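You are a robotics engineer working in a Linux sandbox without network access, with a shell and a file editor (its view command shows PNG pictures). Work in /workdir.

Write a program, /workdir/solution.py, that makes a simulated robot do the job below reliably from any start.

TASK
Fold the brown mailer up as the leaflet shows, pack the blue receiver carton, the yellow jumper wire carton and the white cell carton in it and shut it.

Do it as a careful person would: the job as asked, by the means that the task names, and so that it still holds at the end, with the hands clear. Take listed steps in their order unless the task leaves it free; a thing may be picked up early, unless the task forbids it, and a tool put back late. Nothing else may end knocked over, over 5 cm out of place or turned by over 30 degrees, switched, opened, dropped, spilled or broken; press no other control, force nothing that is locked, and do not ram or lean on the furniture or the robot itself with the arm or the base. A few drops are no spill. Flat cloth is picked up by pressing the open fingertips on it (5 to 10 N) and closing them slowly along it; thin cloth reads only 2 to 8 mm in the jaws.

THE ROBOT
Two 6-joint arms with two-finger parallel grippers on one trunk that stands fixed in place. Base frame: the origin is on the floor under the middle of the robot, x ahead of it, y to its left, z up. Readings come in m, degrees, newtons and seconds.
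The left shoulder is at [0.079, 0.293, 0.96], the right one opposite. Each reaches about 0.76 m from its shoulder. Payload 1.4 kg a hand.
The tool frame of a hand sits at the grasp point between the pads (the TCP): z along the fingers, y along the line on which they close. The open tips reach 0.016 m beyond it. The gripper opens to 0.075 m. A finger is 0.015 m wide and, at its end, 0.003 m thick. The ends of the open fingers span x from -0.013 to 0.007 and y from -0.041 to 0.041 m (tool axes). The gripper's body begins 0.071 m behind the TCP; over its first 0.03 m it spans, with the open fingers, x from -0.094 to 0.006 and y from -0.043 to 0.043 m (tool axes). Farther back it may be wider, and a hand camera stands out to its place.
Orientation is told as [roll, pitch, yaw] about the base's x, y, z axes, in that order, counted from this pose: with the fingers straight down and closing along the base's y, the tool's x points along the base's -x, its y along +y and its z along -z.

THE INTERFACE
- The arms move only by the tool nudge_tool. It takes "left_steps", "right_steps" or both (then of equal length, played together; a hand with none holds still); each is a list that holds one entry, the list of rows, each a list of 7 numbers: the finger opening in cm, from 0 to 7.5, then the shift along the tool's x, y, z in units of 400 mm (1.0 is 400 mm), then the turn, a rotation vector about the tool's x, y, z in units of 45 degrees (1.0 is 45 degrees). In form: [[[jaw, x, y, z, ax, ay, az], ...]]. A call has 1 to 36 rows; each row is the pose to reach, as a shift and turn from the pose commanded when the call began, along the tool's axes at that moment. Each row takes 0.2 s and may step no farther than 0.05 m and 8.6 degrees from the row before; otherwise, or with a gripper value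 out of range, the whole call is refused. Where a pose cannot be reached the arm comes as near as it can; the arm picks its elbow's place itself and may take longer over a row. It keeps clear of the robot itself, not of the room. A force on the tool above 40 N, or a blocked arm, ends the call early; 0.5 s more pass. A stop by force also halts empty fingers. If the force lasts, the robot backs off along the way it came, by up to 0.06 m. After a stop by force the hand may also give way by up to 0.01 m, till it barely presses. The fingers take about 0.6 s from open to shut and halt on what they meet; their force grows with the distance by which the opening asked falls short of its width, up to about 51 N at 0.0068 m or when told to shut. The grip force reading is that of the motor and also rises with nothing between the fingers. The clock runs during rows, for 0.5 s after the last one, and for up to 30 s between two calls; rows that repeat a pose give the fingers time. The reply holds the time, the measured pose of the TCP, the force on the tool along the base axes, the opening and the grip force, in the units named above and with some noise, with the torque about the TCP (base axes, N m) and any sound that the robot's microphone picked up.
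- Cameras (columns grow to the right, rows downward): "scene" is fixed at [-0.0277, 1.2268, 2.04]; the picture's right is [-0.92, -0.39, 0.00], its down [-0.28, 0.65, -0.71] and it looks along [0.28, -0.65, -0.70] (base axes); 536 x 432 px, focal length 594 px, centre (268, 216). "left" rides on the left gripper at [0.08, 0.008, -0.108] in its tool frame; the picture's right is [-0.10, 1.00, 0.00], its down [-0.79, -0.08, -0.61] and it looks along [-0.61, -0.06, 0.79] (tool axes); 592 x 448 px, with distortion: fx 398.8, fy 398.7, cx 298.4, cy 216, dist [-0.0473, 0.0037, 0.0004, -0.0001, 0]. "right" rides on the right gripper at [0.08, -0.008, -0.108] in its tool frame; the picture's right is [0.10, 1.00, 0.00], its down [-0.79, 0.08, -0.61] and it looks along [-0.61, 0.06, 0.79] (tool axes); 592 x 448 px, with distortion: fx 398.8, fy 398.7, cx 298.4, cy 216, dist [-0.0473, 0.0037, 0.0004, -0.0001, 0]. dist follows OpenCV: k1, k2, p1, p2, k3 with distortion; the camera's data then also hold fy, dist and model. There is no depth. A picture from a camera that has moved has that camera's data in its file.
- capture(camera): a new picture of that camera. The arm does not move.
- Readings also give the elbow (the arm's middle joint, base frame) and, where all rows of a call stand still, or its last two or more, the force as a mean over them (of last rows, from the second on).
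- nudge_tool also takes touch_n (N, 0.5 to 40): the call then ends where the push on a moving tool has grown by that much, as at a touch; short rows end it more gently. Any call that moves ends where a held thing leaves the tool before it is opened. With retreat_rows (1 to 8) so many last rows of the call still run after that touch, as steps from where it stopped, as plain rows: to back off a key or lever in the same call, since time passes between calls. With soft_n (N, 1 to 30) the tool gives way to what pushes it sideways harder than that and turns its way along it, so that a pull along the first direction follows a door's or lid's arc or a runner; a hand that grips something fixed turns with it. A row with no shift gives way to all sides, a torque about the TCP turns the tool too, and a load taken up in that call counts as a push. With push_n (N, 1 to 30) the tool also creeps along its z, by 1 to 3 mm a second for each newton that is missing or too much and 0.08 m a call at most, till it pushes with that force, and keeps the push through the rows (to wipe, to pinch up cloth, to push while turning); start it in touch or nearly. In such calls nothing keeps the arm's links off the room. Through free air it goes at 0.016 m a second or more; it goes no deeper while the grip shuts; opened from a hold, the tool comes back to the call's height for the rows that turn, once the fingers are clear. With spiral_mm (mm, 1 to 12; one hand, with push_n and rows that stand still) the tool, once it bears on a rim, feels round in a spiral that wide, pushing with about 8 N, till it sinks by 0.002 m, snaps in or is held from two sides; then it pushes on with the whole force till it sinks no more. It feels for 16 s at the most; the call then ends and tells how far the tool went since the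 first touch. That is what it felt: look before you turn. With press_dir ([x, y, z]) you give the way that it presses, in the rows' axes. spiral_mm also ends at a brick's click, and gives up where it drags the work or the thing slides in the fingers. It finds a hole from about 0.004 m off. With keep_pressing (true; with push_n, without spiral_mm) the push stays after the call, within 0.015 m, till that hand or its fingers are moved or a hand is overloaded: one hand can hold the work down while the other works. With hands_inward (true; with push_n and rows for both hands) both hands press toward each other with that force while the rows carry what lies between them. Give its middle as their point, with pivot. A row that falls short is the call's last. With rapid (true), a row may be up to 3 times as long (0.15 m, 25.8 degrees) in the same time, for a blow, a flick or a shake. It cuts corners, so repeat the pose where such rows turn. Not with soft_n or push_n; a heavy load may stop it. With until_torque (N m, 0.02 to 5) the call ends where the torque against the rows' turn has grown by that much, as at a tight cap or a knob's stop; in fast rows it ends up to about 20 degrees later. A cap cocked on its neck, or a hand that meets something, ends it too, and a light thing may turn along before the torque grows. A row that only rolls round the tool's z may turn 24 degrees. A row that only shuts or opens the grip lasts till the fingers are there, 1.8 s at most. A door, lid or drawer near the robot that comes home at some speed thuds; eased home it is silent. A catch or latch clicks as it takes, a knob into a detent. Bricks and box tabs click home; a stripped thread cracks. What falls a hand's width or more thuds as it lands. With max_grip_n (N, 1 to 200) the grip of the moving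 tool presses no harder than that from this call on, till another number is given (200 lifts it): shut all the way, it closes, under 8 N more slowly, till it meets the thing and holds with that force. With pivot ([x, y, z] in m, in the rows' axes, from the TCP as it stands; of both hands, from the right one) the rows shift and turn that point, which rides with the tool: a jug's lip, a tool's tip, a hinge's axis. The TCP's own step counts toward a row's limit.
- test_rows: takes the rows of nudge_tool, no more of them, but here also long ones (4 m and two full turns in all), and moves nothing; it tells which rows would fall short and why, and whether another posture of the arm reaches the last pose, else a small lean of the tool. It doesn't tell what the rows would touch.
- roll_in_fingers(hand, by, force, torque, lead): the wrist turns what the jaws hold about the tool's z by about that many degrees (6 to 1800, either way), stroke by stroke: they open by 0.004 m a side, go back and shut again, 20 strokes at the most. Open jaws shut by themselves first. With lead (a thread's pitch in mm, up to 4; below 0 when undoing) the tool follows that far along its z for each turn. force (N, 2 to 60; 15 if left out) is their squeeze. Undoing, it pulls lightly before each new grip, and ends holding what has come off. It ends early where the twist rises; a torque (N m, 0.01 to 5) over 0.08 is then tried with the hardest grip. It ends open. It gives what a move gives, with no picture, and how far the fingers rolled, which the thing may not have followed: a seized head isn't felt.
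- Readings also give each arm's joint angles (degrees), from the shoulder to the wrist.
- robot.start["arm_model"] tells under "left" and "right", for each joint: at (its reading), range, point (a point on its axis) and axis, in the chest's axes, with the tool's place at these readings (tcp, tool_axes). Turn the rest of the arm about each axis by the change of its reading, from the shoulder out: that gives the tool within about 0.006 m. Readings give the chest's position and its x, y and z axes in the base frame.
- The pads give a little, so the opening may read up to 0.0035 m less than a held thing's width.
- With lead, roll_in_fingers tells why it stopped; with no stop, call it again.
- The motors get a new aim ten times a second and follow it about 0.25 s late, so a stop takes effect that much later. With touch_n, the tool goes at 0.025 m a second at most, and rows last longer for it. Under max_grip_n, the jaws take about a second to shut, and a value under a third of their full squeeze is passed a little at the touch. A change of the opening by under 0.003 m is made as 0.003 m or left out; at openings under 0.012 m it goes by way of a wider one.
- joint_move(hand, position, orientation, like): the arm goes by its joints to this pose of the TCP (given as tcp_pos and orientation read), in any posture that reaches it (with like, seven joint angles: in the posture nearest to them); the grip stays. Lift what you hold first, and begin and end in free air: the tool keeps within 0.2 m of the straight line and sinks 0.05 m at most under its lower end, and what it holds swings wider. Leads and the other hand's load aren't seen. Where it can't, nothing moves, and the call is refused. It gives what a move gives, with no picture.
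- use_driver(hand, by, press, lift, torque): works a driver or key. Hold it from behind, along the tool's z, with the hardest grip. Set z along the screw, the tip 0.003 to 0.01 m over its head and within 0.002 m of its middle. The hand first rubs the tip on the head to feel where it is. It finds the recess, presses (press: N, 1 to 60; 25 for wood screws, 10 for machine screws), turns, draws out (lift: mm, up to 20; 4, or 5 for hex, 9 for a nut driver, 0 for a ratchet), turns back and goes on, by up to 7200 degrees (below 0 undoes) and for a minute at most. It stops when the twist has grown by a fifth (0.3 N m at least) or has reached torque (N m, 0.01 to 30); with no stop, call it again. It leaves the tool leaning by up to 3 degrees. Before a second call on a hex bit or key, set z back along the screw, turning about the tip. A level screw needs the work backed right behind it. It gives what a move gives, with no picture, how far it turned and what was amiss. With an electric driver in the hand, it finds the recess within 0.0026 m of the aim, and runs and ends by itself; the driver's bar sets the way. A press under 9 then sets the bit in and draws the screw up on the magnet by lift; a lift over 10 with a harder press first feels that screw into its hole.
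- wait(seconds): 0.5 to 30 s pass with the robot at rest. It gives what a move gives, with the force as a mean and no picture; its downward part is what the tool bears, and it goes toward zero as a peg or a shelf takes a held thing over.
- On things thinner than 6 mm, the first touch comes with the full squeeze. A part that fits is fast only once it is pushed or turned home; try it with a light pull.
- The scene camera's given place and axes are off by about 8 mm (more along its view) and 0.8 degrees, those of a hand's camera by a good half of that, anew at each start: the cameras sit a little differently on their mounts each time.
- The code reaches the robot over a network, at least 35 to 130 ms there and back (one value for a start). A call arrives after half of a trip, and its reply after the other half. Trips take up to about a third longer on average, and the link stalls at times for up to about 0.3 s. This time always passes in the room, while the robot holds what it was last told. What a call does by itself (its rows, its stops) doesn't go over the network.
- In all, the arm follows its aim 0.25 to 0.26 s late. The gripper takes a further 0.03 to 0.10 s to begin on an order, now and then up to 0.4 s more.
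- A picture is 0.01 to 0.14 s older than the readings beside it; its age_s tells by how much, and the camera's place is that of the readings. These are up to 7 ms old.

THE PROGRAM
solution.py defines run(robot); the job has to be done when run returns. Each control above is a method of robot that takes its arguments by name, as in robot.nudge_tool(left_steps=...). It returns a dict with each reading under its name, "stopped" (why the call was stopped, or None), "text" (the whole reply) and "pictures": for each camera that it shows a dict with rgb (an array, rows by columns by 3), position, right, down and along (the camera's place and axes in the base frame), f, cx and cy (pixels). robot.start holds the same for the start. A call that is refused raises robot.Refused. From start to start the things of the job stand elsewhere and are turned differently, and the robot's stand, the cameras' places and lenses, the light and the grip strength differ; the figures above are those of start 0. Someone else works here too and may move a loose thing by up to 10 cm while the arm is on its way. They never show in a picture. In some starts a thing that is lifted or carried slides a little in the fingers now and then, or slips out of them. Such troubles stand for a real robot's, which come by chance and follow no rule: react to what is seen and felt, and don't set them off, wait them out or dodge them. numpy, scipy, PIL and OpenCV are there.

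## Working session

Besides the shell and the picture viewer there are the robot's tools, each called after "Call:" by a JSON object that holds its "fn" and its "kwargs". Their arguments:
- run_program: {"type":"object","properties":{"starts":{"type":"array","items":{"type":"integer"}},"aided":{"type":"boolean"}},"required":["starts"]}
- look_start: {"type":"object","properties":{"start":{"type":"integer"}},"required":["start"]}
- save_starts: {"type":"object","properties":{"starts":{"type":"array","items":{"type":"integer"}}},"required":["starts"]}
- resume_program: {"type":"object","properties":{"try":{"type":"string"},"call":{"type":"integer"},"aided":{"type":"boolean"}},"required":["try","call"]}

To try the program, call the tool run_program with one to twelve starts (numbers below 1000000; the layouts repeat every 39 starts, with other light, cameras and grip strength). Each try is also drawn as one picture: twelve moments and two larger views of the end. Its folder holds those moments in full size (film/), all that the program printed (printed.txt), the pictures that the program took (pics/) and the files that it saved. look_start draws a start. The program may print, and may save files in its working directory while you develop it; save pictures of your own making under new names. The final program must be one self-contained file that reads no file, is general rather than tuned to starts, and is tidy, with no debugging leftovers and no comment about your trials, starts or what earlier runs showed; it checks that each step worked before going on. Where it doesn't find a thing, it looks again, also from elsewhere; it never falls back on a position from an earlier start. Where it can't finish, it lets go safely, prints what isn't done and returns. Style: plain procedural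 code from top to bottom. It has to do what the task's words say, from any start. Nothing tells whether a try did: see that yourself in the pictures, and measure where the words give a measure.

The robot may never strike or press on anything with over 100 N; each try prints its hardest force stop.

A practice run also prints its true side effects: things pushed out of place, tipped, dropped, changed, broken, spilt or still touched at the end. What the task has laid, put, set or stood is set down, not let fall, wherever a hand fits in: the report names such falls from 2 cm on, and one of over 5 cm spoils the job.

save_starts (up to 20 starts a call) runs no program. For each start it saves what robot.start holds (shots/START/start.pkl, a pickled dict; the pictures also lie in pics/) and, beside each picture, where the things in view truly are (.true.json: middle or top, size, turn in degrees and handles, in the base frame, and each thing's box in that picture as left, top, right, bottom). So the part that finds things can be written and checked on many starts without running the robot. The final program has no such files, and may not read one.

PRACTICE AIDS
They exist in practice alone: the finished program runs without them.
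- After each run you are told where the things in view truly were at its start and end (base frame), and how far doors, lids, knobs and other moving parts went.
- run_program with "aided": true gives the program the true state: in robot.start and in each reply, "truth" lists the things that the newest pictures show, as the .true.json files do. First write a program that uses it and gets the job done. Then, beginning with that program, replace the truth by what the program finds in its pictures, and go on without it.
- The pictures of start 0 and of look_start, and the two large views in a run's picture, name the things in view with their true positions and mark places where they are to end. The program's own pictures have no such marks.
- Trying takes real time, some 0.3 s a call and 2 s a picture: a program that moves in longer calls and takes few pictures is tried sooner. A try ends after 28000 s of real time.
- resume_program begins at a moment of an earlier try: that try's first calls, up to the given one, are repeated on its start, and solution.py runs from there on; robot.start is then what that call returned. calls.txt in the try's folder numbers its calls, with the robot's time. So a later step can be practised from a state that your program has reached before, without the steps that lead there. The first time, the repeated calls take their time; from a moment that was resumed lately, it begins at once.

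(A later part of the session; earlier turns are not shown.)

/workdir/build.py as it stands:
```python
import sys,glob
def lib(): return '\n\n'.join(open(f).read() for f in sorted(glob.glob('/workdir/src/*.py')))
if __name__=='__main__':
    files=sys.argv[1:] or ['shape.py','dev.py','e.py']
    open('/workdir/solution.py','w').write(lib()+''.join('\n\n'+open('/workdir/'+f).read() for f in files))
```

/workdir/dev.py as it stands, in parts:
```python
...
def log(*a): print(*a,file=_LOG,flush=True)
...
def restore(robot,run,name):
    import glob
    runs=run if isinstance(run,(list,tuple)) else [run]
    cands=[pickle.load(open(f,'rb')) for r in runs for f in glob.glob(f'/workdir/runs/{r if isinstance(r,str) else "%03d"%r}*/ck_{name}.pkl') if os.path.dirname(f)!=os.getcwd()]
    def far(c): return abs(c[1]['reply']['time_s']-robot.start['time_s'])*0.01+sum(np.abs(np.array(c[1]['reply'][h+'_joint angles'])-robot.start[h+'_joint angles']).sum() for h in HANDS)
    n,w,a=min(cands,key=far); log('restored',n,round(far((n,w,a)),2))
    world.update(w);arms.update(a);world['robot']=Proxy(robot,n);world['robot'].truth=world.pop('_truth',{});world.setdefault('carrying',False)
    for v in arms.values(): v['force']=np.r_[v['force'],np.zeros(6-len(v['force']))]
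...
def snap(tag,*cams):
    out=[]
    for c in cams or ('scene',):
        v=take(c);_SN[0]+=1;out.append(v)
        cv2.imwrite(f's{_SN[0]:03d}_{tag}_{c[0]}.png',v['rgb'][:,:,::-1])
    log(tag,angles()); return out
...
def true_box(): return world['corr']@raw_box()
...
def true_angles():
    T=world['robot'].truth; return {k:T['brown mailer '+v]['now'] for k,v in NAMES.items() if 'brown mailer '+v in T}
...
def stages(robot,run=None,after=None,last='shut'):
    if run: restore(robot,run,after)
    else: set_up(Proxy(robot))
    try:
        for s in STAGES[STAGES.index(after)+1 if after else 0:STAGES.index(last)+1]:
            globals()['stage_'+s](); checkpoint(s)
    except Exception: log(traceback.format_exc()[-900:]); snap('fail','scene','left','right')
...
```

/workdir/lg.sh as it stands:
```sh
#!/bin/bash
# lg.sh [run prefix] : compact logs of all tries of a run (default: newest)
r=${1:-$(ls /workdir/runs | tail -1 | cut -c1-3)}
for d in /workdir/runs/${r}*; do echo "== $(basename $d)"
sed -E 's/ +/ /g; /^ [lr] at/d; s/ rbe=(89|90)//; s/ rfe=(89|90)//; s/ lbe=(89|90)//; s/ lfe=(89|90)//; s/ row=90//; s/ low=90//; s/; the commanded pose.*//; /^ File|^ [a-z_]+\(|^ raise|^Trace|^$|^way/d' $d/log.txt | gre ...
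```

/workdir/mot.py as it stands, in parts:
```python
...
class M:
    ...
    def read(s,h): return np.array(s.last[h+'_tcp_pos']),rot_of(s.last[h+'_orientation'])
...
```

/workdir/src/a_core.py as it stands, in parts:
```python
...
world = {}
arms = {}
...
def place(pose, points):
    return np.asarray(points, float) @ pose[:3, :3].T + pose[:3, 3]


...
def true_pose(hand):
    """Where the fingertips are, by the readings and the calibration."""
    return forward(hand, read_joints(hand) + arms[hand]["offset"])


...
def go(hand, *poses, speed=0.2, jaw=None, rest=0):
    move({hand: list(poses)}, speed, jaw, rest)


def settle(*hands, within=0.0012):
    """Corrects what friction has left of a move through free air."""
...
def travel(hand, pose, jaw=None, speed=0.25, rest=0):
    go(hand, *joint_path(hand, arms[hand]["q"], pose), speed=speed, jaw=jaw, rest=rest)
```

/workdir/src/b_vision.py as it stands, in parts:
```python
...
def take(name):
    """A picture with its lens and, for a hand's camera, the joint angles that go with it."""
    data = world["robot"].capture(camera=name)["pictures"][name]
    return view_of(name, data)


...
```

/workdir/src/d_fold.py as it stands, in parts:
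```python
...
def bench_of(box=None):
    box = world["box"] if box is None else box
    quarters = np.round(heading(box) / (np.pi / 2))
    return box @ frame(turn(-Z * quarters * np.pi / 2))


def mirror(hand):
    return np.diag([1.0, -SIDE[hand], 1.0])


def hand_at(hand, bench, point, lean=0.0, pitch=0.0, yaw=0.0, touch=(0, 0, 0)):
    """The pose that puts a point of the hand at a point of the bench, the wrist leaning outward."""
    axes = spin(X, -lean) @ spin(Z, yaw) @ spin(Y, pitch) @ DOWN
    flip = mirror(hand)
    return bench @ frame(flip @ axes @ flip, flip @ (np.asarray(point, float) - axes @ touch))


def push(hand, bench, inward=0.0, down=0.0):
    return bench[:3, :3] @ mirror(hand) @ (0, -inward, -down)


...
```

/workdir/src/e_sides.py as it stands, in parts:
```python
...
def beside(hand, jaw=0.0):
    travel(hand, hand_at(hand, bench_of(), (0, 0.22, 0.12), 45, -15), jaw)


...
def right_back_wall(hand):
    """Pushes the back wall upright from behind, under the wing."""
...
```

Call:
{"fn": "resume_program", "kwargs": {"try": "082_start1", "call": 226, "aided": true}}

```text
start 1: the program ran to its end; ended at 976 s after 240 calls; force stops 0; side effects: none; picture: runs/084_start1/film.png
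truly, at the start (base frame, m): brown mailer middle [0.479, 0.162, 0.741], turned -154.0 degrees; blue receiver carton middle [0.353, -0.124, 0.748], turned -116.0 degrees; brown mailer inside top [0.481, 0.158, 0.743], turned -154.0 degrees; yellow jumper wire carton middle [0.319, -0.046, 0.748], turned -89.0 degrees; white cell carton middle [0.675, -0.135, 0.749], turned 18.0 degrees; brown mailer right lid wing middle [0.46, -0.036, 0.741], turned to 0.0 degrees (shut 90.0, open 0.0); brown mailer right front ear middle [0.342, 0.189, 0.741], turned to -0.0 degrees (shut 90.0, open 0.0); brown mailer right back ear middle [0.415, 0.038, 0.741], turned to 0.0 degrees (shut 90.0, open 0.0); brown mailer right wall top middle [0.337, 0.093, 0.741], turned to 0.0 degrees (shut 90.0, open 0.0); brown mailer right inner wall middle [0.306, 0.079, 0.741], turned to 0.0 degrees (shut 90.0, open 0.0); brown mailer right outer wall middle [0.368, 0.108, 0.741], turned to -0.0 degrees (shut 90.0, open 0.0); brown mailer front wall middle [0.442, 0.238, 0.741], turned to 0.0 degrees (shut 90.0, open 0.0); brown mailer lid middle [0.552, 0.009, 0.741], turned to -0.0 degrees (shut 90.0, open 0.0); brown mailer tuck flap middle [0.587, -0.064, 0.741], turned to -0.0 degrees (shut 90.0, open 0.0); brown mailer back wall middle [0.516, 0.084, 0.741], turned to -0.0 degrees (shut 90.0, open 0.0); brown mailer left front ear middle [0.543, 0.286, 0.741], turned to -0.0 degrees (shut 90.0, open 0.0)
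truly, at the end (base frame, m): brown mailer middle [0.435, 0.092, 0.741], turned -94.0 degrees; blue receiver carton middle [0.352, -0.156, 0.748], turned -119.0 degrees; brown mailer inside top [0.439, 0.092, 0.743], turned -94.0 degrees; yellow jumper wire carton middle [0.496, -0.161, 0.748], turned -89.0 degrees; white cell carton middle [0.675, -0.135, 0.749], turned 18.0 degrees; brown mailer right lid wing middle [0.484, -0.014, 0.857], turned to -0.8 degrees (shut 90.0, open 0.0); brown mailer left lid wing middle [0.498, 0.19, 0.857], turned to -0.0 degrees (shut 90.0, open 0.0); brown mailer left wall top middle [0.441, 0.179, 0.805], turned to 85.4 degrees (shut 90.0, open 0.0); brown mailer right wall top middle [0.428, 0.004, 0.805], turned to 80.7 degrees (shut 90.0, open 0.0); brown mailer left outer wall middle [0.441, 0.183, 0.773], turned to 89.6 degrees (shut 90.0, open 0.0); brown mailer left inner wall middle [0.441, 0.176, 0.774], turned to 94.9 degrees (shut 90.0, open 0.0); brown mailer right outer wall middle [0.428, 0.001, 0.773], turned to 89.6 degrees (shut 90.0, open 0.0); brown mailer right inner wall middle [0.429, 0.008, 0.775], turned to 98.5 degrees (shut 90.0, open 0.0); brown mailer left back ear middle [0.471, 0.177, 0.772], turned to 89.5 degrees (shut 90.0, open 0.0); brown mailer right back ear middle [0.459, 0.002, 0.772], turned to 89.5 degrees (shut 90.0, open 0.0); brown mailer tuck flap middle [0.492, 0.088, 0.937], turned to 0.5 degrees (shut 90.0, open 0.0)
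truly, parts that move: brown mailer right lid wing turns from 90 (shut) to 0 (open) degrees: 0 at the start, -1 to 0.1 on the way, -0.8 at the end; brown mailer right front ear turns from 90 (shut) to 0 (open) degrees: -0 at the start, -1 to 149.7 on the way, 89.5 at the end; brown mailer right back ear turns from 90 (shut) to 0 (open) degrees: 0 at the start, -11 to 159.8 on the way, 89.5 at the end; brown mailer right wall top turns from 90 (shut) to 0 (open) degrees: 0 at the start, -0.1 to 98.1 on the way, 80.7 at the end; brown mailer right inner wall turns from 90 (shut) to 0 (open) degrees: 0 at the start, 0 to 109 on the way, 98.5 at the end; brown mailer right outer wall turns from 90 (shut) to 0 (open) degrees: -0 at the start, -0 to 90.4 on the way, 89.6 at the end; brown mailer front wall turns from 90 (shut) to 0 (open) degrees: 0 at the start, 0 to 89.3 on the way, 89.1 at the end; brown mailer lid turns from 90 (shut) to 0 (open) degrees: -0 at the start, -0.6 to -0 on the way, -0.4 at the end
```

```bash
cd /workdir && ./lg.sh
```

```text
== 084_start1
restored 226 0.0
look r ('back',) bw=74 fw=89 lbe=-11 lfe=-1 rfe=-1 | [0.448, 0.146, 0.742] -91.0 t0 moved [-1. -1.] 0.0
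flap bw=65 fw=89 lfe=-1 rbe=158 rfe=-1 | [0.449, 0.147, 0.742] -90.0 t0
look r ('back', 'back ear+') bw=65 fw=89 lbe=-11 lfe=-1 rbe=92 rfe=-1 | [0.449, 0.147, 0.742] -90.0 t0 moved [-1. 1.] 1.0
flap bw=65 fw=89 lbe=-11 lfe=-1 rbe=92 rfe=145 | [0.45, 0.147, 0.742] -89.0 t0
look r ('back', 'back ear+', 'front ear+') bw=65 fw=89 lbe=-11 lfe=-1 rbe=92 | [0.45, 0.147, 0.742] -90.0 t0 moved [-0. 1.] 0.2
CK ears+ 279
upright bw=92 fw=89 lbe=-11 lfe=-1 rbe=92 rlwg=-1 | [0.45, 0.147, 0.742] -90.0 t0
let bw=87 fw=89 lbe=-11 lfe=-1 rbe=92 riw=1 rlwg=-1 row=82 rwt=1 | [0.451, 0.148, 0.742] -89.0 t0
r75 bw=87 fw=89 lfe=-1 rbe=92 riw=12 rlwg=-1 rwt=60 | [0.451, 0.148, 0.741] -89.0 t0
r155 bw=87 fw=89 lfe=-1 riw=56 rlwg=-1 row=89 rwt=98 | [0.451, 0.148, 0.741] -89.0 t0
 ! 316 stopped in row 3 (right hand): the held thing left the tool
 ! 321 stopped in row 3 (right hand): the held thing left the tool
j13 back=87.0 top+=68.8 inner+=109.0 w [0.0026, 0.0112] clicks 0
pinched back=87.0 top+=73.0 inner+=107.2 w [0.0026, 0.0085] clicks 0
CK astride+ 330
hard back=87.0 top+=72.9 inner+=107.3 w [0.0746, 0.0085] clicks 0
palm back=87.0 top+=75.4 inner+=104.9 w [0.0746, 0.0089] clicks 0
 ! 339 heard: click, click
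eased back=87.0 top+=80.4 inner+=99.9 w [0.0746, 0.0099] clicks 2
home back=87.4 top+=80.6 inner+=99.8 w [0.0746, 0.0092] clicks 2
look r ('outer+', 'inner+') bw=88 fw=88 lbe=-11 lfe=-1 riw=99 rlwg=-1 rwt=81 | [0.452, 0.143, 0.741] -87.0 t0 moved [5. 2.] 2.6
CK right 348
front 0.0025
look l ('back',) bw=88 fw=89 lfe=-1 riw=99 rlwg=-1 rwt=81 | [0.431, 0.092, 0.742] -91.0 t0 moved [-2. -2.] -0.3
flap bw=88 fw=89 lbe=146 lfe=-1 riw=99 rwt=81 | [0.432, 0.092, 0.742] -92.0 t0
look l ('back', 'back ear-') bw=88 fw=89 lbe=88 lfe=-1 riw=99 rlwg=-1 rwt=81 | [0.433, 0.091, 0.742] -92.0 t0 moved [1. 2.] -0.5
flap bw=88 fw=89 lbe=88 lfe=147 riw=99 rwt=81 | [0.434, 0.091, 0.742] -92.0 t0
look l ('back', 'back ear-', 'front ear-') bw=89 fw=89 lbe=88 riw=99 rlwg=-1 rwt=81 | [0.434, 0.091, 0.742] -92.0 t0 moved [0. 1.] -0.2
CK ears- 407
let bw=89 fw=89 liw=1 low=82 lwt=1 riw=99 rlwg=-1 rwt=81 | [0.434, 0.091, 0.742] -92.0 t0
r75 fw=89 liw=12 low=89 lwt=68 riw=99 rwt=81 | [0.435, 0.091, 0.741] -92.0 t0
r155 bw=89 fw=88 liw=55 lwt=99 riw=99 rwt=81 | [0.435, 0.091, 0.741] -92.0 t0
 ! 440 stopped in row 3 (left hand): the held thing left the tool
j13 back=88.7 top+=80.7 inner+=98.6 top-=69.6 inner-=106.4 w [0.0129, 0.0025] clicks 2
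pinched back=88.7 top+=80.7 inner+=98.6 top-=68.3 inner-=111.7 w [0.0084, 0.0025] clicks 2
CK astride- 448
hard back=88.7 top+=80.7 inner+=98.6 top-=68.3 inner-=111.8 w [0.0084, 0.075] clicks 2
palm back=88.8 top+=80.7 inner+=98.6 top-=70.6 inner-=109.5 w [0.0088, 0.075] clicks 2
 ! 457 heard: click, click
eased back=88.8 top+=80.7 inner+=98.5 top-=85.3 inner-=95.1 w [0.01, 0.075] clicks 4
home back=88.9 top+=80.7 inner+=98.5 top-=85.5 inner-=94.9 w [0.0092, 0.075] clicks 4
look l ('outer-', 'inner-') fw=89 liw=95 lwt=85 riw=98 rlwg=-1 rwt=81 | [0.435, 0.092, 0.741] -94.0 t0 moved [-1. 1.] -2.1
CK left 466
```

```bash
cd /workdir && cat > e.py <<'E'
def run(robot): stages(robot,'082','round')
E
python3 build.py
```

```text
(no output)
```

Call:
{"fn": "resume_program", "kwargs": {"try": "082_start4", "call": 209, "aided": true}}

```text
start 4: the program ran to its end; ended at 772 s after 124 calls; force stops 0; side effects: spares box right front ear is still touched; spares box right back ear is still touched; picture: runs/085_start4/film.png
truly, at the start (base frame, m): brown mailer middle [0.445, 0.165, 0.741], turned -142.0 degrees; blue receiver carton middle [0.335, -0.152, 0.748], turned -153.0 degrees; brown mailer inside top [0.448, 0.161, 0.743], turned -142.0 degrees; yellow jumper wire carton middle [0.429, -0.136, 0.748], turned 48.0 degrees; white cell carton middle [0.553, -0.133, 0.749], turned 88.0 degrees; brown mailer right front ear middle [0.306, 0.163, 0.741], turned to -0.0 degrees (shut 90.0, open 0.0); brown mailer right outer wall middle [0.348, 0.09, 0.741], turned to -0.0 degrees (shut 90.0, open 0.0); brown mailer right wall top middle [0.321, 0.068, 0.741], turned to -0.0 degrees (shut 90.0, open 0.0); brown mailer right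 inner wall middle [0.294, 0.047, 0.741], turned to -0.0 degrees (shut 90.0, open 0.0); brown mailer front wall middle [0.393, 0.232, 0.741], turned to 0.0 degrees (shut 90.0, open 0.0); brown mailer right back ear middle [0.409, 0.03, 0.741], turned to 0.0 degrees (shut 90.0, open 0.0); brown mailer right lid wing middle [0.468, -0.033, 0.741], turned to 0.0 degrees (shut 90.0, open 0.0); brown mailer back wall middle [0.498, 0.097, 0.741], turned to -0.0 degrees (shut 90.0, open 0.0); brown mailer left front ear middle [0.482, 0.299, 0.741], turned to -0.0 degrees (shut 90.0, open 0.0); brown mailer left outer wall middle [0.542, 0.239, 0.741], turned to -0.0 degrees (shut 90.0, open 0.0); brown mailer lid middle [0.549, 0.03, 0.741], turned to -0.0 degrees (shut 90.0, open 0.0)
truly, at the end (base frame, m): brown mailer middle [0.434, 0.161, 0.741], turned -88.0 degrees; blue receiver carton middle [0.335, -0.152, 0.748], turned -153.0 degrees; brown mailer inside top [0.438, 0.161, 0.743], turned -88.0 degrees; yellow jumper wire carton middle [0.429, -0.136, 0.748], turned 48.0 degrees; white cell carton middle [0.553, -0.133, 0.749], turned 88.0 degrees; brown mailer right back ear middle [0.47, 0.075, 0.773], turned to 91.3 degrees (shut 90.0, open 0.0); brown mailer right front ear middle [0.406, 0.074, 0.772], turned to 93.8 degrees (shut 90.0, open 0.0); brown mailer right outer wall middle [0.439, 0.038, 0.742], turned to 0.7 degrees (shut 90.0, open 0.0); brown mailer right wall top middle [0.44, 0.003, 0.742], turned to 0.5 degrees (shut 90.0, open 0.0); brown mailer back wall middle [0.491, 0.163, 0.773], turned to 86.1 degrees (shut 90.0, open 0.0); brown mailer right inner wall middle [0.442, -0.031, 0.743], turned to 0.6 degrees (shut 90.0, open 0.0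); brown mailer front wall middle [0.379, 0.158, 0.773], turned to 87.8 degrees (shut 90.0, open 0.0); brown mailer right lid wing middle [0.501, 0.06, 0.857], turned to -1.3 degrees (shut 90.0, open 0.0); brown mailer lid middle [0.497, 0.163, 0.857], turned to -0.5 degrees (shut 90.0, open 0.0); brown mailer left lid wing middle [0.493, 0.265, 0.857], turned to 0.1 degrees (shut 90.0, open 0.0); brown mailer left front ear middle [0.375, 0.27, 0.772], turned to -0.9 degrees (shut 90.0, open 0.0)
truly, parts that move: brown mailer right front ear turns from 90 (shut) to 0 (open) degrees: -0 at the start, -7 to 147.2 on the way, 93.8 at the end; brown mailer right outer wall turns from 90 (shut) to 0 (open) degrees: -0 at the start, -0 to 2.3 on the way, 0.7 at the end; brown mailer right wall top turns from 90 (shut) to 0 (open) degrees: -0 at the start, -0.1 to 1.5 on the way, 0.5 at the end; brown mailer right inner wall turns from 90 (shut) to 0 (open) degrees: -0 at the start, -0 to 1.2 on the way, 0.6 at the end; brown mailer front wall turns from 90 (shut) to 0 (open) degrees: 0 at the start, 0 to 138.3 on the way, 87.8 at the end; brown mailer right back ear turns from 90 (shut) to 0 (open) degrees: 0 at the start, -27.9 to 156 on the way, 91.3 at the end; brown mailer right lid wing turns from 90 (shut) to 0 (open) degrees: 0 at the start, -1.9 to 0.1 on the way, -1.3 at the end; brown mailer back wall turns from 90 (shut) to 0 (open) degrees: -0 at the start, -0 to 147 on the way, 86.1 at the end
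```

Call:
{"fn": "resume_program", "kwargs": {"try": "082_start8", "call": 198, "aided": true}}

```text
start 8: the program ran to its end; ended at 967 s after 244 calls; force stops 0; side effects: spares box is still touched; spares box left back ear is still touched; spares box left front ear is still touched; picture: runs/086_start8/film.png
truly, at the start (base frame, m): brown mailer middle [0.325, 0.103, 0.741], turned -52.0 degrees; blue receiver carton middle [0.2, -0.078, 0.748], turned 163.0 degrees; brown mailer inside top [0.328, 0.106, 0.743], turned -52.0 degrees; yellow jumper wire carton middle [0.316, -0.124, 0.748], turned -95.0 degrees; white cell carton middle [0.55, -0.083, 0.749], turned -110.0 degrees; brown mailer back wall middle [0.392, 0.156, 0.741], turned to -0.0 degrees (shut 90.0, open 0.0); brown mailer left outer wall middle [0.249, 0.2, 0.741], turned to -0.0 degrees (shut 90.0, open 0.0); brown mailer front wall middle [0.258, 0.051, 0.741], turned to 0.0 degrees (shut 90.0, open 0.0); brown mailer left back ear middle [0.322, 0.243, 0.741], turned to 0.0 degrees (shut 90.0, open 0.0); brown mailer left front ear middle [0.19, 0.139, 0.741], turned to -0.0 degrees (shut 90.0, open 0.0); brown mailer left wall top middle [0.227, 0.227, 0.741], turned to 0.0 degrees (shut 90.0, open 0.0); brown mailer right outer wall middle [0.4, 0.007, 0.741], turned to -0.0 degrees (shut 90.0, open 0.0); brown mailer left inner wall middle [0.206, 0.254, 0.741], turned to 0.0 degrees (shut 90.0, open 0.0); brown mailer right back ear middle [0.459, 0.068, 0.741], turned to 0.0 degrees (shut 90.0, open 0.0); brown mailer right front ear middle [0.327, -0.036, 0.741], turned to -0.0 degrees (shut 90.0, open 0.0); brown mailer lid middle [0.458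, 0.208, 0.741], turned to -0.0 degrees (shut 90.0, open 0.0)
truly, at the end (base frame, m): brown mailer middle [0.422, 0.103, 0.741], turned -91.0 degrees; blue receiver carton middle [0.2, -0.078, 0.748], turned 163.0 degrees; brown mailer inside top [0.426, 0.103, 0.743], turned -91.0 degrees; yellow jumper wire carton middle [0.316, -0.124, 0.748], turned -95.0 degrees; white cell carton middle [0.605, -0.121, 0.749], turned -116.0 degrees; brown mailer left back ear middle [0.454, 0.19, 0.772], turned to 90.8 degrees (shut 90.0, open 0.0); brown mailer left front ear middle [0.393, 0.19, 0.772], turned to 91.9 degrees (shut 90.0, open 0.0); brown mailer left outer wall middle [0.424, 0.225, 0.742], turned to 0.3 degrees (shut 90.0, open 0.0); brown mailer left wall top middle [0.424, 0.26, 0.742], turned to -0.1 degrees (shut 90.0, open 0.0); brown mailer back wall middle [0.477, 0.102, 0.773], turned to 89.1 degrees (shut 90.0, open 0.0); brown mailer front wall middle [0.368, 0.103, 0.773], turned to 89.8 degrees (shut 90.0, open 0.0); brown mailer left inner wall middle [0.424, 0.294, 0.742], turned to 0.1 degrees (shut 90.0, open 0.0); brown mailer left lid wing middle [0.479, 0.205, 0.857], turned to -0.0 degrees (shut 90.0, open 0.0); brown mailer lid middle [0.478, 0.102, 0.857], turned to -0.2 degrees (shut 90.0, open 0.0); brown mailer right inner wall middle [0.422, 0.019, 0.775], turned to 98.5 degrees (shut 90.0, open 0.0); brown mailer right outer wall middle [0.421, 0.012, 0.773], turned to 89.6 degrees (shut 90.0, open 0.0)
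truly, parts that move: brown mailer back wall turns from 90 (shut) to 0 (open) degrees: -0 at the start, -0 to 147 on the way, 89.1 at the end; brown mailer left outer wall turns from 90 (shut) to 0 (open) degrees: -0 at the start, -0 to 2.9 on the way, 0.3 at the end; brown mailer front wall turns from 90 (shut) to 0 (open) degrees: 0 at the start, 0 to 139.4 on the way, 89.8 at the end; brown mailer left back ear turns from 90 (shut) to 0 (open) degrees: 0 at the start, -27.9 to 147 on the way, 90.8 at the end; brown mailer left front ear turns from 90 (shut) to 0 (open) degrees: -0 at the start, -9.2 to 151.6 on the way, 91.9 at the end; brown mailer left wall top turns from 90 (shut) to 0 (open) degrees: 0 at the start, -0.1 to 2.8 on the way, -0.1 at the end; brown mailer right outer wall turns from 90 (shut) to 0 (open) degrees: -0 at the start, -0 to 90.4 on the way, 89.6 at the end; brown mailer left inner wall turns from 90 (shut) to 0 (open) degrees: 0 at the start, 0 to 2.5 on the way, 0.1 at the end
```

Call:
{"fn": "resume_program", "kwargs": {"try": "082_start18", "call": 220, "aided": true}}

```text
start 18: the program ran to its end; ended at 1495 s after 541 calls; force stops 0; side effects: none; picture: runs/087_start18/film.png
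truly, at the start (base frame, m): brown mailer middle [0.5, 0.179, 0.741], turned 177.0 degrees; blue receiver carton middle [0.289, -0.176, 0.748], turned 48.0 degrees; brown mailer inside top [0.499, 0.175, 0.743], turned 177.0 degrees; yellow jumper wire carton middle [0.346, -0.081, 0.748], turned -59.0 degrees; white cell carton middle [0.585, -0.161, 0.749], turned 119.0 degrees; brown mailer right inner wall middle [0.308, 0.19, 0.741], turned to 0.0 degrees (shut 90.0, open 0.0); brown mailer right wall top middle [0.343, 0.188, 0.741], turned to 0.0 degrees (shut 90.0, open 0.0); brown mailer right outer wall middle [0.377, 0.186, 0.741], turned to -0.0 degrees (shut 90.0, open 0.0); brown mailer right back ear middle [0.384, 0.101, 0.741], turned to 0.0 degrees (shut 90.0, open 0.0); brown mailer right front ear middle [0.393, 0.269, 0.741], turned to -0.0 degrees (shut 90.0, open 0.0); brown mailer right lid wing middle [0.387, 0.015, 0.741], turned to 0.0 degrees (shut 90.0, open 0.0); brown mailer back wall middle [0.495, 0.093, 0.741], turned to -0.0 degrees (shut 90.0, open 0.0); brown mailer tuck flap middle [0.485, -0.071, 0.741], turned to -0.0 degrees (shut 90.0, open 0.0); brown mailer lid middle [0.49, 0.009, 0.741], turned to -0.0 degrees (shut 90.0, open 0.0); brown mailer front wall middle [0.505, 0.264, 0.741], turned to 0.0 degrees (shut 90.0, open 0.0); brown mailer left back ear middle [0.606, 0.088, 0.741], turned to 0.0 degrees (shut 90.0, open 0.0)
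truly, at the end (base frame, m): brown mailer middle [0.433, 0.163, 0.741], turned -87.0 degrees; brown mailer left wall top middle [0.428, 0.251, 0.804], turned to 92.2 degrees (shut 90.0, open 0.0); brown mailer left outer wall middle [0.428, 0.254, 0.773], turned to 89.6 degrees (shut 90.0, open 0.0); brown mailer left lid wing middle [0.43, 0.243, 0.779], turned to 89.5 degrees (shut 90.0, open 0.0); brown mailer front wall middle [0.379, 0.16, 0.773], turned to 89.4 degrees (shut 90.0, open 0.0); brown mailer tuck flap middle [0.382, 0.16, 0.772], turned to 88.1 degrees (shut 90.0, open 0.0); brown mailer lid middle [0.433, 0.163, 0.802], turned to 91.5 degrees (shut 90.0, open 0.0); steel parts dish middle [0.13, -0.62, 0.781], turned 180.0 degrees; brown mailer back wall middle [0.486, 0.166, 0.773], turned to 91.0 degrees (shut 90.0, open 0.0); brown mailer right wall top middle [0.438, 0.076, 0.805], turned to 82.6 degrees (shut 90.0, open 0.0); brown mailer right inner wall middle [0.438, 0.079, 0.774], turned to 97.0 degrees (shut 90.0, open 0.0); brown mailer right outer wall middle [0.438, 0.072, 0.773], turned to 89.6 degrees (shut 90.0, open 0.0); top left desk drawer middle [0.001, -0.406, 0.618], slid to 0.0 (shut 0.0, open 0.33)
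truly, parts that move: brown mailer right inner wall turns from 90 (shut) to 0 (open) degrees: 0 at the start, -0.1 to 110.7 on the way, 97 at the end; brown mailer right wall top turns from 90 (shut) to 0 (open) degrees: 0 at the start, -0.1 to 98.2 on the way, 82.6 at the end; brown mailer right outer wall turns from 90 (shut) to 0 (open) degrees: -0 at the start, -0 to 90.4 on the way, 89.6 at the end; brown mailer right back ear turns from 90 (shut) to 0 (open) degrees: 0 at the start, -35.4 to 163.6 on the way, 89.8 at the end; brown mailer right front ear turns from 90 (shut) to 0 (open) degrees: -0 at the start, -5.5 to 148.9 on the way, 89.5 at the end; brown mailer right lid wing turns from 90 (shut) to 0 (open) degrees: 0 at the start, -0.8 to 161.2 on the way, 96.2 at the end; brown mailer back wall turns from 90 (shut) to 0 (open) degrees: -0 at the start, -0 to 148.7 on the way, 91 at the end; brown mailer tuck flap turns from 90 (shut) to 0 (open) degrees: -0 at the start, -1.5 to 115.3 on the way, 88.1 at the end
```

```bash
cd /workdir && for r in 085 086 087; do V='^(hard|palm|eased|j13|pinched|let|r75|r155|CK)' W=150 ./lg.sh $r; done
```

```text
== 085_start4
restored 209 0.0
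look r ('back',) bw=74 fw=88 lbe=-11 lfe=-1 rfe=-1 | [0.432, 0.158, 0.742] -90.0 t0 moved [-2. 3.] 0.0
flap bw=65 fw=87 lfe=-1 rbe=154 rfe=-1 | [0.432, 0.158, 0.742] -90.0 t0
look r ('back', 'back ear+') bw=65 fw=87 lbe=-11 lfe=-1 rbe=93 rfe=-1 | [0.432, 0.157, 0.742] -90.0 t0 moved [1. 0.] 0.0
flap bw=65 fw=87 lbe=-11 lfe=-1 rbe=93 rfe=143 | [0.433, 0.157, 0.742] -90.0 t0
look r ('back', 'back ear+', 'front ear+') bw=65 fw=87 lbe=-11 lfe=-1 rbe=93 rfe=88 | [0.432, 0.157, 0.742] -90.0 t0 moved [0. 0.] -0.1
upright bw=92 fw=88 lbe=-11 lfe=-1 rbe=93 rfe=88 rlwg=-1 | [0.432, 0.157, 0.742] -91.0 t1
 ~~~~~~~~~~~~~~~~~~~~~^^
 ~~~~~~~~~^^^^^^^^^
 ~~~~~^^^^^^^^^^^^^^
<run_path>.Unfinished: no click
fail bw=86 fw=88 lfe=-1 rbe=91 rfe=94 rlwg=-1 row=1 | [0.434, 0.161, 0.741] -88.0 t0
== 086_start8
restored 198 0.0
look r ('back',) bw=74 fw=88 lbe=-11 lfe=-1 rfe=-1 | [0.435, 0.158, 0.742] -89.0 t0 moved [-1. -1.] 0.4
flap bw=65 fw=88 lbe=-11 lfe=-1 rbe=159 rfe=-1 | [0.436, 0.158, 0.741] -89.0 t0
look r ('back', 'back ear+') bw=67 fw=88 lbe=-11 lfe=-1 rbe=97 rfe=-1 | [0.436, 0.158, 0.742] -89.0 t0 moved [0. 1.] 0.0
flap bw=67 fw=88 lbe=-11 lfe=-1 rbe=97 rfe=146 | [0.437, 0.158, 0.742] -89.0 t0
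look r ('back', 'back ear+', 'front ear+') bw=67 fw=88 lbe=-11 lfe=-1 rbe=97 | [0.437, 0.157, 0.742] -89.0 t0 moved [0. 1.] 0.3
upright bw=92 fw=88 lbe=-11 lfe=-1 rbe=97 rlwg=-1 | [0.436, 0.157, 0.742] -89.0 t0
 ! 291 stopped in row 3 (right hand): the held thing left the tool
 ! 309 heard: click, click
home back=87.2 top+=80.6 inner+=99.8 w [0.0748, 0.0092] clicks 2
look r ('outer+', 'inner+') fw=88 lbe=-11 lfe=-1 riw=99 rlwg=-1 rwt=81 | [0.436, 0.153, 0.741] -85.0 t0 moved [ 2. -1.] 4.1
front 0.0027
look l ('back',) bw=88 fw=88 lfe=-1 riw=99 rlwg=-1 rwt=81 | [0.421, 0.102, 0.741] -90.0 t0 moved [-1. -1.] 0.1
flap bw=88 fw=89 lbe=145 lfe=-1 riw=99 rwt=81 | [0.421, 0.102, 0.742] -90.0 t0
look l ('back', 'back ear-') bw=88 fw=89 lbe=88 lfe=-1 riw=99 rlwg=-1 rwt=81 | [0.422, 0.102, 0.742] -90.0 t0 moved [0. 1.] -0.3
flap bw=89 fw=89 lbe=88 lfe=149 riw=99 rwt=81 | [0.422, 0.102, 0.742] -90.0 t0
look l ('back', 'back ear-', 'front ear-') bw=89 fw=89 lbe=88 lfe=91 riw=99 rlwg=-1 rwt=81 | [0.422, 0.102, 0.742] -90.0 t0 moved [-0. 0.] -0.2
 ~~~~~~~~~~~~~~~~~~~~~^^
 ~~~~~~~~~^^^^^^^^
 ~~~~~^^^^^^^^^^^^^^
<run_path>.Unfinished: no click
fail bw=89 fw=90 lbe=91 lfe=92 riw=98 | [0.422, 0.103, 0.741] -91.0 t0
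== 087_start18
restored 220 0.0
look r ('back',) bw=75 fw=88 lbe=-14 lfe=-1 rfe=-1 | [0.426, 0.166, 0.742] -88.0 t0 moved [-1. 0.] -0.1
flap bw=68 fw=88 lbe=-14 lfe=-1 rbe=161 rfe=-1 | [0.426, 0.166, 0.742] -88.0 t0
look r ('back', 'back ear+') bw=68 fw=88 lbe=-14 lfe=-1 rbe=98 rfe=-1 | [0.426, 0.165, 0.742] -88.0 t0 moved [0. 0.] 0.0
flap bw=68 fw=88 lbe=-14 lfe=-1 rbe=98 rfe=146 | [0.427, 0.165, 0.742] -88.0 t0
look r ('back', 'back ear+', 'front ear+') bw=68 fw=88 lbe=-14 lfe=-1 rbe=98 | [0.427, 0.165, 0.742] -88.0 t0 moved [0. 1.] 0.3
upright bw=92 fw=88 lbe=-14 lfe=-1 rbe=98 rlwg=-1 | [0.427, 0.165, 0.742] -88.0 t1
 ! 312 stopped in row 3 (right hand): the held thing left the tool
 ! 330 heard: click, click
home back=88.5 top+=81.7 inner+=98.6 w [0.0747, 0.0092] clicks 2
look r ('outer+', 'inner+') fw=88 lfe=-1 riw=98 rlwg=-1 rwt=82 | [0.428, 0.163, 0.741] -88.0 t0 moved [1. 1.] 0.2
front 0.0026
look l ('back',) bw=89 fw=89 lfe=-1 riw=98 rlwg=-1 rwt=82 | [0.411, 0.109, 0.742] -88.0 t0 moved [ 1. -1.] -0.1
flap bw=89 fw=89 lbe=146 lfe=-1 llwg=-1 riw=98 rwt=82 | [0.411, 0.109, 0.742] -89.0 t0
look l ('back', 'back ear-') bw=89 fw=89 lbe=88 lfe=-1 llwg=-1 riw=98 rlwg=-1 rwt=82 | [0.412, 0.108, 0.742] -89.0 t0 moved [0. 1.] -0.3
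flap bw=89 fw=89 lbe=88 lfe=147 llwg=-1 riw=98 rwt=82 | [0.412, 0.108, 0.742] -89.0 t0
look l ('back', 'back ear-', 'front ear-') bw=89 fw=89 lbe=88 llwg=-1 riw=98 rwt=82 | [0.412, 0.109, 0.742] -88.0 t0 moved [-0. 0.] 0.3
 ! 434 stopped in row 3 (left hand): the held thing left the tool
 ! 436 stopped in row 2 (left hand): the held thing left the tool
 ! 452 heard: click, click
home back=88.8 top+=81.8 inner+=97.5 top-=93.6 inner-=86.9 w [0.0092, 0.0747] clicks 4
look l ('outer-', 'inner-') fw=89 liw=87 llwg=-1 lwt=92 riw=98 rwt=82 | [0.413, 0.11, 0.741] -90.0 t0 moved [-1. 1.] -1.9
front 0.0026
look l () bw=89 fw=89 liw=87 llwg=-1 lwt=92 rwt=82 | [0.41, 0.082, 0.741] -89.0 t0 moved [-3. -3.] -0.6
carton yellow [ 0.3667 -0.136 ] moved [-0. 0.] 0
picked yellow 0.0374
down bw=89 fw=89 liw=87 llwg=-1 lwt=92 riw=98 rwt=82 | [0.41, 0.082, 0.741] -89.0 t0
 blue [-126. -256.] 137 0.748 0 age 0
 yellow [-1. 27.] 0 0.751 0 age 0
 white [ 170. -246.] -152 0.749 0 age 0
carton white [ 0.5846 -0.1756] moved [-0. 0.] 0
picked white 0.0355
down bw=89 fw=89 liw=87 llwg=-1 lwt=92 riw=98 rwt=82 | [0.41, 0.082, 0.741] -89.0 t0
 blue [-126. -256.] 137 0.748 0 age 0
 yellow [-2. 27.] 0 0.751 0 age 0
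 white [ -2. -31.] 180 0.752 0 age 0
spread bw=89 fw=89 liw=87 lwt=92 riw=98 rwt=82 | [0.41, 0.082, 0.741] -88.0 t0
 blue [-128. -255.] 136 0.748 0 age 0
 yellow [ 2. 54.] -7 0.751 0 age 0
 white [ -0. -48.] -179 0.752 0 age 0
drag blue [ 0.2882 -0.1816 0.757 ] [ 0.3214 -0.1836 0.757 ]
carton blue [ 0.3381 -0.1211] moved [ 31. -57.] -2
carton blue [ 0.3381 -0.1211] moved [0. 0.] 0
picked blue 0.0411
down bw=89 fw=89 liw=87 llwg=-1 lwt=92 riw=98 rwt=82 | [0.41, 0.082, 0.741] -88.0 t0
 blue [ 1. -0.] 178 0.751 0 age 0
 yellow [ 3. 54.] -7 0.751 0 age 0
 white [ -1. -50.] -178 0.752 0 age 0
look l () bw=89 fw=89 liw=87 llwg=-1 lwt=92 riw=98 rwt=82 | [0.41, 0.082, 0.741] -88.0 t0 moved [-0. 0.] 0.2
front 0.0026
look r () bw=90 fw=89 liw=87 llwg=-1 lwt=92 riw=98 rwt=82 | [0.428, 0.157, 0.742] -89.0 t1 moved [ 3. -3.] -0.6
flap bw=89 fw=89 llwg=-1 lwt=92 ld=-4 riw=98 rlwg=159 rwt=82 | [0.429, 0.157, 0.742] -88.0 t0
look r ('lid', 'wing+') bw=89 fw=89 liw=87 llwg=-1 lwt=92 ld=-2 riw=97 rlwg=97 rwt=82 | [0.429, 0.157, 0.742] -88.0 t0 moved [0. 1.] 0.8
look r () bw=89 fw=89 liw=87 llwg=-1 lwt=92 ld=-1 riw=97 rlwg=97 rwt=82 | [0.429, 0.157, 0.741] -88.0 t0 moved [0. 0.] -0.0
front 0.0026
look l () bw=89 fw=89 liw=87 lwt=92 ld=-1 riw=97 rlwg=97 rwt=82 | [0.43, 0.162, 0.742] -89.0 t0 moved [-2. -1.] -0.2
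flap fw=89 liw=87 llwg=150 lwt=92 ld=-4 riw=97 rwt=82 | [0.429, 0.162, 0.741] -88.0 t0
look l ('lid', 'wing-') bw=89 fw=89 liw=87 llwg=90 lwt=92 ld=-1 riw=97 rlwg=96 rwt=82 | [0.429, 0.162, 0.742] -88.0 t0 moved [-1. -1.] 0.3
look l () bw=89 fw=89 liw=87 llwg=90 lwt=92 ld=-1 riw=97 rlwg=96 rwt=82 | [0.429, 0.163, 0.741] -88.0 t0 moved [-0. 0.] 0.1
look r () bw=89 fw=89 liw=87 llwg=90 lwt=92 ld=-1 riw=97 rlwg=96 rwt=82 | [0.429, 0.162, 0.741] -88.0 t0 moved [ 0. -0.] -0.1
0.0022
tuck bw=90 fw=89 liw=87 llwg=90 lwt=92 ld=5 riw=97 rlwg=96 rwt=82 tf=90 | [0.431, 0.162, 0.742] -87.0 t0
look r ('lid', 'tuck') bw=90 fw=89 liw=87 llwg=90 lwt=92 ld=1 riw=97 rlwg=96 rwt=82 tf=46 | [0.431, 0.162, 0.741] -87.0 t0 moved [0. 2.] 1.4
look r () bw=90 fw=89 liw=87 llwg=90 lwt=92 ld=1 riw=97 rlwg=96 rwt=82 tf=46 | [0.432, 0.162, 0.741] -87.0 t0 moved [0. 1.] -0.1
look l ('lid', 'tuck') bw=90 fw=89 llwg=90 lwt=92 ld=1 riw=97 rlwg=96 rwt=82 tf=46 | [0.432, 0.162, 0.741] -87.0 t0 moved [-0. 0.] -0.0
l38 bw=91 fw=90 llwg=90 lwt=92 ld=31 riw=97 rlwg=96 rwt=82 tf=113 | [0.432, 0.162, 0.741] -87.0 t0
l55 bw=91 fw=90 llwg=90 lwt=92 ld=52 rbe=91 riw=97 rlwg=96 rwt=82 tf=115 | [0.432, 0.162, 0.741] -87.0 t0
l59 bw=91 fw=90 llwg=90 lwt=92 ld=56 rbe=91 riw=97 rlwg=96 rwt=82 tf=114 | [0.432, 0.162, 0.741] -87.0 t0
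l63 bw=91 fw=90 liw=87 llwg=90 lwt=92 ld=68 rbe=91 riw=97 rlwg=96 rwt=82 tf=112 | [0.432, 0.162, 0.741] -87.0 t0
pressed fw=89 liw=87 llwg=90 lwt=92 ld=92 rbe=91 riw=97 rlwg=96 rwt=82 tf=88 | [0.432, 0.162, 0.741] -87.0 t0
look l ('lid',) bw=91 fw=89 liw=87 llwg=90 lwt=92 ld=92 riw=97 rlwg=96 rwt=83 tf=88 | [0.433, 0.163, 0.741] -87.0 t0 moved [-1. 1.] 0.0
```

```bash
cd /workdir && grep -h CK runs/085*/log.txt runs/086*/log.txt; sed -n '/CK ears+/,/r155/p' runs/085*/log.txt | cut -c1-220; ls runs/085*/ | tr '\n' ' '; sed -n '/^ *\(26[0-9]\|27[0-9]\|28[0-9]\) /p' runs/085*/calls.txt | cut -c1-150 | head -30
```

```text
CK ears+ 259
CK astride+ 302
CK ears+ 250
CK astride+ 300
CK right 318
CK ears- 375
CK astride- 411
CK ears+ 259
    r at [ 59.9 -72.   23.9] goal [ 61.5 -71.7  33.9] dq [ 0.9 -2.1  0.8  0.8 -1.2  0.5] F [13.3, 2.8, -4.5]
upright bw=92 fw=88 lbe=-11 lfe=-1 rbe=93 rfe=88 rlwg=-1 | [0.432, 0.157, 0.742] -91.0 t1
    r at [   3.  -207.3  106.5] goal [   0.  -206.2  104.6] dq [-0.3 -1.4  0.8  1.9 -1.4 -1.3] F [3.7, 1.6, -2.7]
let bw=87 fw=88 lbe=-11 lfe=-1 ld=-1 rbe=93 rfe=88 riw=1 rlwg=-1 | [0.432, 0.156, 0.742] -91.0 t0
    r at [ 20.4 -73.8  80.3] goal [ 22.9 -75.6  78. ] dq [ 0.1  1.7 -1.2  1.   0.8 -1.1] F [-4.8, -7.8, 1.7]
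r75 bw=87 fw=88 lbe=-11 lfe=-1 ld=-1 rbe=93 rfe=88 rlwg=-1 | [0.432, 0.156, 0.742] -91.0 t0
    r at [ 20.4 -80.3  17.3] goal [ 22.9 -77.6  19.4] dq [-0.6  1.1  0.6 -1.2 -1.1 -1.1] F [0.0, 2.1, 2.2]
r155 bw=87 fw=88 lfe=-1 ld=-1 rbe=93 rfe=88 riw=1 rlwg=-1 | [0.432, 0.156, 0.742] -91.0 t0
calls.txt ck_astride+.pkl ck_ears+.pkl film film.png k001.pkl k003.pkl k005.pkl log.txt pics printed.txt s001_look_r.png s001_look_s.png s002_flap_s.png s003_look_r.png s003_look_s.png s004_flap_s.png s005_look_r.png s005_look_s.png s006_upright_s.png s007_let_s.png s008_r75_s.png s009_r155_s.png s010_fail_s.png s011_fail_l.png s012_fail_r.png solution.py 260 670.6 s nudge_tool
261 673.3 s nudge_tool
262 675.5 s nudge_tool
263 675.6 s capture
264 677.8 s nudge_tool
265 680.3 s nudge_tool
266 682.9 s nudge_tool
267 684.3 s nudge_tool
268 685.5 s nudge_tool
269 686.8 s nudge_tool
270 688.4 s nudge_tool
271 690.5 s nudge_tool
272 691.9 s nudge_tool
273 696.1 s nudge_tool
274 699.8 s nudge_tool
275 703.0 s nudge_tool
276 703.2 s capture
277 704.8 s nudge_tool
278 706.0 s nudge_tool
279 707.5 s nudge_tool
280 708.9 s nudge_tool
281 710.3 s nudge_tool
282 711.8 s nudge_tool
283 713.0 s nudge_tool
284 714.2 s nudge_tool
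285 715.4 s nudge_tool
286 716.6 s nudge_tool
287 717.9 s nudge_tool
288 718.0 s capture
289 719.2 s nudge_tool
```

```bash
cd /workdir && cat > e.py <<'E'
def tr(hand,tag,jaw):
    take('scene'); a=true_angles(); s='+' if hand=='right' else '-'; B=np.linalg.inv(bench_of(true_box()))
    fl=mirror(hand); t=fl@np.array((-0.005,jaw/2,0))
    log(tag,' '.join(f'{a[k+s]:.1f}' for k in ('outer','top','inner')),np.round(fl@place(B@true_pose(hand),t)*1000,1),np.round(fl@place(B@arms[hand]['goal'],t)*1000,1),world['reply'][hand+'_contact_force'])
def get_under(hand, bench, ahead, edge, jaw=0.075):
    first = np.degrees(np.arcsin(0.006 / jaw))
    def at(out, up, lean=first, pitch=0.0, yaw=-8.0):
        return hand_at(hand, bench, (ahead, edge + out, up), lean, pitch, yaw, (-0.005, jaw / 2, 0))
    travel(hand, at(0.010, 0.06), jaw, rest=2)
    go(hand, at(0.010, 0.01), rest=2)
    settle(hand); tr(hand,'above',jaw)
    go(hand, at(0.008, 0.001), (at(0.006, 0), push(hand, bench, 0, 4)), speed=0.03, rest=1); tr(hand,'down',jaw)
    go(hand, (at(0, 0), push(hand, bench, 4, 4)), (at(0, 0), push(hand, bench, 7, 4)),
       (at(0, 0), push(hand, bench, 5, 0)), speed=0.03, rest=1); tr(hand,'in',jaw)
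    force = push(hand, bench, 5, 0.5)
    for h in (0.004,0.008,0.012,0.016):
        go(hand, (at(-0.001, h), force), speed=0.03, rest=1); tr(hand,'up',jaw)
    for p in ((at(-0.001, 0.016, first, -30), force), (at(-0.001, 0.016, 20, -30, 0), force),
       (at(-0.001, 0.016, 40, -30, 0), force), at(-0.014, 0.016, 50, -15, 0)):
        go(hand, p, speed=0.03, rest=1); tr(hand,'tip',jaw)
@guarded
def run(robot):
    restore(robot,'085','ears+'); hand='right'
    get_under(hand,bench_of(),0,0.2203,0.04); snap('u',hand,'scene')
E
python3 build.py
```

```text
(no output)
```

Call:
{"fn": "resume_program", "kwargs": {"try": "085_start4", "call": 259, "aided": true}}

```text
start 4: the program ran to its end; ended at 693 s after 29 calls; force stops 0; side effects: spares box front is still touched; spares box right inner is still touched; picture: runs/088_start4/film.png
truly, at the start (base frame, m): brown mailer middle [0.445, 0.165, 0.741], turned -142.0 degrees; blue receiver carton middle [0.335, -0.152, 0.748], turned -153.0 degrees; brown mailer inside top [0.448, 0.161, 0.743], turned -142.0 degrees; yellow jumper wire carton middle [0.429, -0.136, 0.748], turned 48.0 degrees; white cell carton middle [0.553, -0.133, 0.749], turned 88.0 degrees; brown mailer right front ear middle [0.306, 0.163, 0.741], turned to -0.0 degrees (shut 90.0, open 0.0); brown mailer right outer wall middle [0.348, 0.09, 0.741], turned to -0.0 degrees (shut 90.0, open 0.0); brown mailer right wall top middle [0.321, 0.068, 0.741], turned to -0.0 degrees (shut 90.0, open 0.0); brown mailer right inner wall middle [0.294, 0.047, 0.741], turned to -0.0 degrees (shut 90.0, open 0.0); brown mailer front wall middle [0.393, 0.232, 0.741], turned to 0.0 degrees (shut 90.0, open 0.0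); brown mailer right back ear middle [0.409, 0.03, 0.741], turned to 0.0 degrees (shut 90.0, open 0.0); brown mailer right lid wing middle [0.468, -0.033, 0.741], turned to 0.0 degrees (shut 90.0, open 0.0); brown mailer back wall middle [0.498, 0.097, 0.741], turned to -0.0 degrees (shut 90.0, open 0.0); brown mailer left front ear middle [0.482, 0.299, 0.741], turned to -0.0 degrees (shut 90.0, open 0.0); brown mailer left outer wall middle [0.542, 0.239, 0.741], turned to -0.0 degrees (shut 90.0, open 0.0); brown mailer lid middle [0.549, 0.03, 0.741], turned to -0.0 degrees (shut 90.0, open 0.0)
truly, at the end (base frame, m): brown mailer middle [0.434, 0.158, 0.742], turned -90.0 degrees; blue receiver carton middle [0.335, -0.152, 0.748], turned -153.0 degrees; brown mailer inside top [0.438, 0.158, 0.743], turned -90.0 degrees; yellow jumper wire carton middle [0.429, -0.136, 0.748], turned 48.0 degrees; white cell carton middle [0.553, -0.133, 0.749], turned 88.0 degrees; brown mailer right inner wall middle [0.435, -0.032, 0.759], turned to 4.2 degrees (shut 90.0, open 0.0); brown mailer left front ear middle [0.377, 0.269, 0.772], turned to -0.9 degrees (shut 90.0, open 0.0); brown mailer right wall top middle [0.435, 0.001, 0.75], turned to 4.7 degrees (shut 90.0, open 0.0); brown mailer front wall middle [0.378, 0.157, 0.773], turned to 87.0 degrees (shut 90.0, open 0.0); brown mailer left outer wall middle [0.433, 0.28, 0.742], turned to 0.4 degrees (shut 90.0, open 0.0); brown mailer right outer wall middle [0.434, 0.036, 0.745], turned to 7.1 degrees (shut 90.0, open 0.0); brown mailer left wall top middle [0.432, 0.315, 0.742], turned to 0.2 degrees (shut 90.0, open 0.0); brown mailer right front ear middle [0.402, 0.069, 0.773], turned to 87.9 degrees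 (shut 90.0, open 0.0); brown mailer right back ear middle [0.479, 0.072, 0.779], turned to 93.3 degrees (shut 90.0, open 0.0); brown mailer left back ear middle [0.503, 0.269, 0.767], turned to -10.9 degrees (shut 90.0, open 0.0); brown mailer left inner wall middle [0.432, 0.349, 0.742], turned to -0.1 degrees (shut 90.0, open 0.0)
truly, parts that move: brown mailer right front ear turns from 90 (shut) to 0 (open) degrees: -0 at the start, -1.1 to 147.2 on the way, 87.9 at the end; brown mailer right outer wall turns from 90 (shut) to 0 (open) degrees: -0 at the start, -0 to 7.1 on the way, 7.1 at the end; brown mailer right wall top turns from 90 (shut) to 0 (open) degrees: -0 at the start, -0.1 to 4.8 on the way, 4.7 at the end; brown mailer right inner wall turns from 90 (shut) to 0 (open) degrees: -0 at the start, -0 to 4.4 on the way, 4.2 at the end; brown mailer front wall turns from 90 (shut) to 0 (open) degrees: 0 at the start, 0 to 89.8 on the way, 87 at the end; brown mailer right back ear turns from 90 (shut) to 0 (open) degrees: 0 at the start, -10.9 to 156 on the way, 93.3 at the end; brown mailer right lid wing turns from 90 (shut) to 0 (open) degrees: 0 at the start, 0 to 0 on the way, 0 at the end; brown mailer back wall turns from 90 (shut) to 0 (open) degrees: -0 at the start, -0 to 78.5 on the way, 65.3 at the end
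```

```bash
cd /workdir && ./lg.sh
```

```text
== 088_start4
restored 259 0.2
above 0.1 -0.1 -0.0 [ 2.2 228.7 11.6] [ -0.2 230.3 10. ] [8.5, 4.4, -2.1]
down 0.1 -0.1 -0.0 [ -1.1 227.7 -1. ] [ 0.2 226.1 -0. ] [-8.1, -5.6, 5.4]
in 0.4 -0.1 -0.0 [ -2.4 219.4 0.6] [ -0.8 220.3 -0. ] [-9.2, -10.9, 1.8]
up 1.6 -0.1 -0.0 [ -2.4 219.1 4.1] [ -1.8 219.3 4. ] [-3.4, -8.2, -3.0]
up 1.9 0.1 -0.0 [ -2.4 219.1 5.1] [ -1.8 219.3 8. ] [-0.8, -7.2, -3.0]
up 2.0 0.6 0.3 [ -2.2 219.3 6.5] [ -1.8 219.3 12. ] [0.5, -5.9, -4.0]
up 2.4 2.3 2.0 [ -2.1 218.9 11.3] [ -1.8 219.3 16. ] [1.6, -4.6, -3.8]
tip 2.2 4.1 3.7 [ -3.1 218.5 13.7] [ -0.8 219.3 16. ] [6.1, -2.3, -3.8]
tip 2.3 4.1 3.7 [ -2.7 218.9 13.5] [ -0.7 219.2 16. ] [6.0, -1.7, -2.7]
tip 6.4 4.8 4.4 [ -3.6 215.1 18.1] [ -0.7 219.2 16. ] [0.8, -3.8, 3.2]
tip 7.1 4.7 4.2 [ -0.6 211.7 15.3] [ -3.7 207.1 16. ] [-5.7, -1.4, 3.1]
u fw=87 lbe=-11 lfe=-1 rbe=93 rfe=88 riw=4 row=7 rwt=5 | [0.434, 0.158, 0.742] -90.0 t0
```

```bash
cd /workdir && python3 - <<'E'
s=open('e.py').read()
s=s.replace("for h in (0.004,0.008,0.012,0.016):","for h in (0.016,):").replace("    get_under(hand,bench_of()","    beside(hand); right_back_wall(hand); get_under(hand,bench_of()")
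open('e.py','w').write(s)
E
python3 build.py
```

```text
(no output)
```

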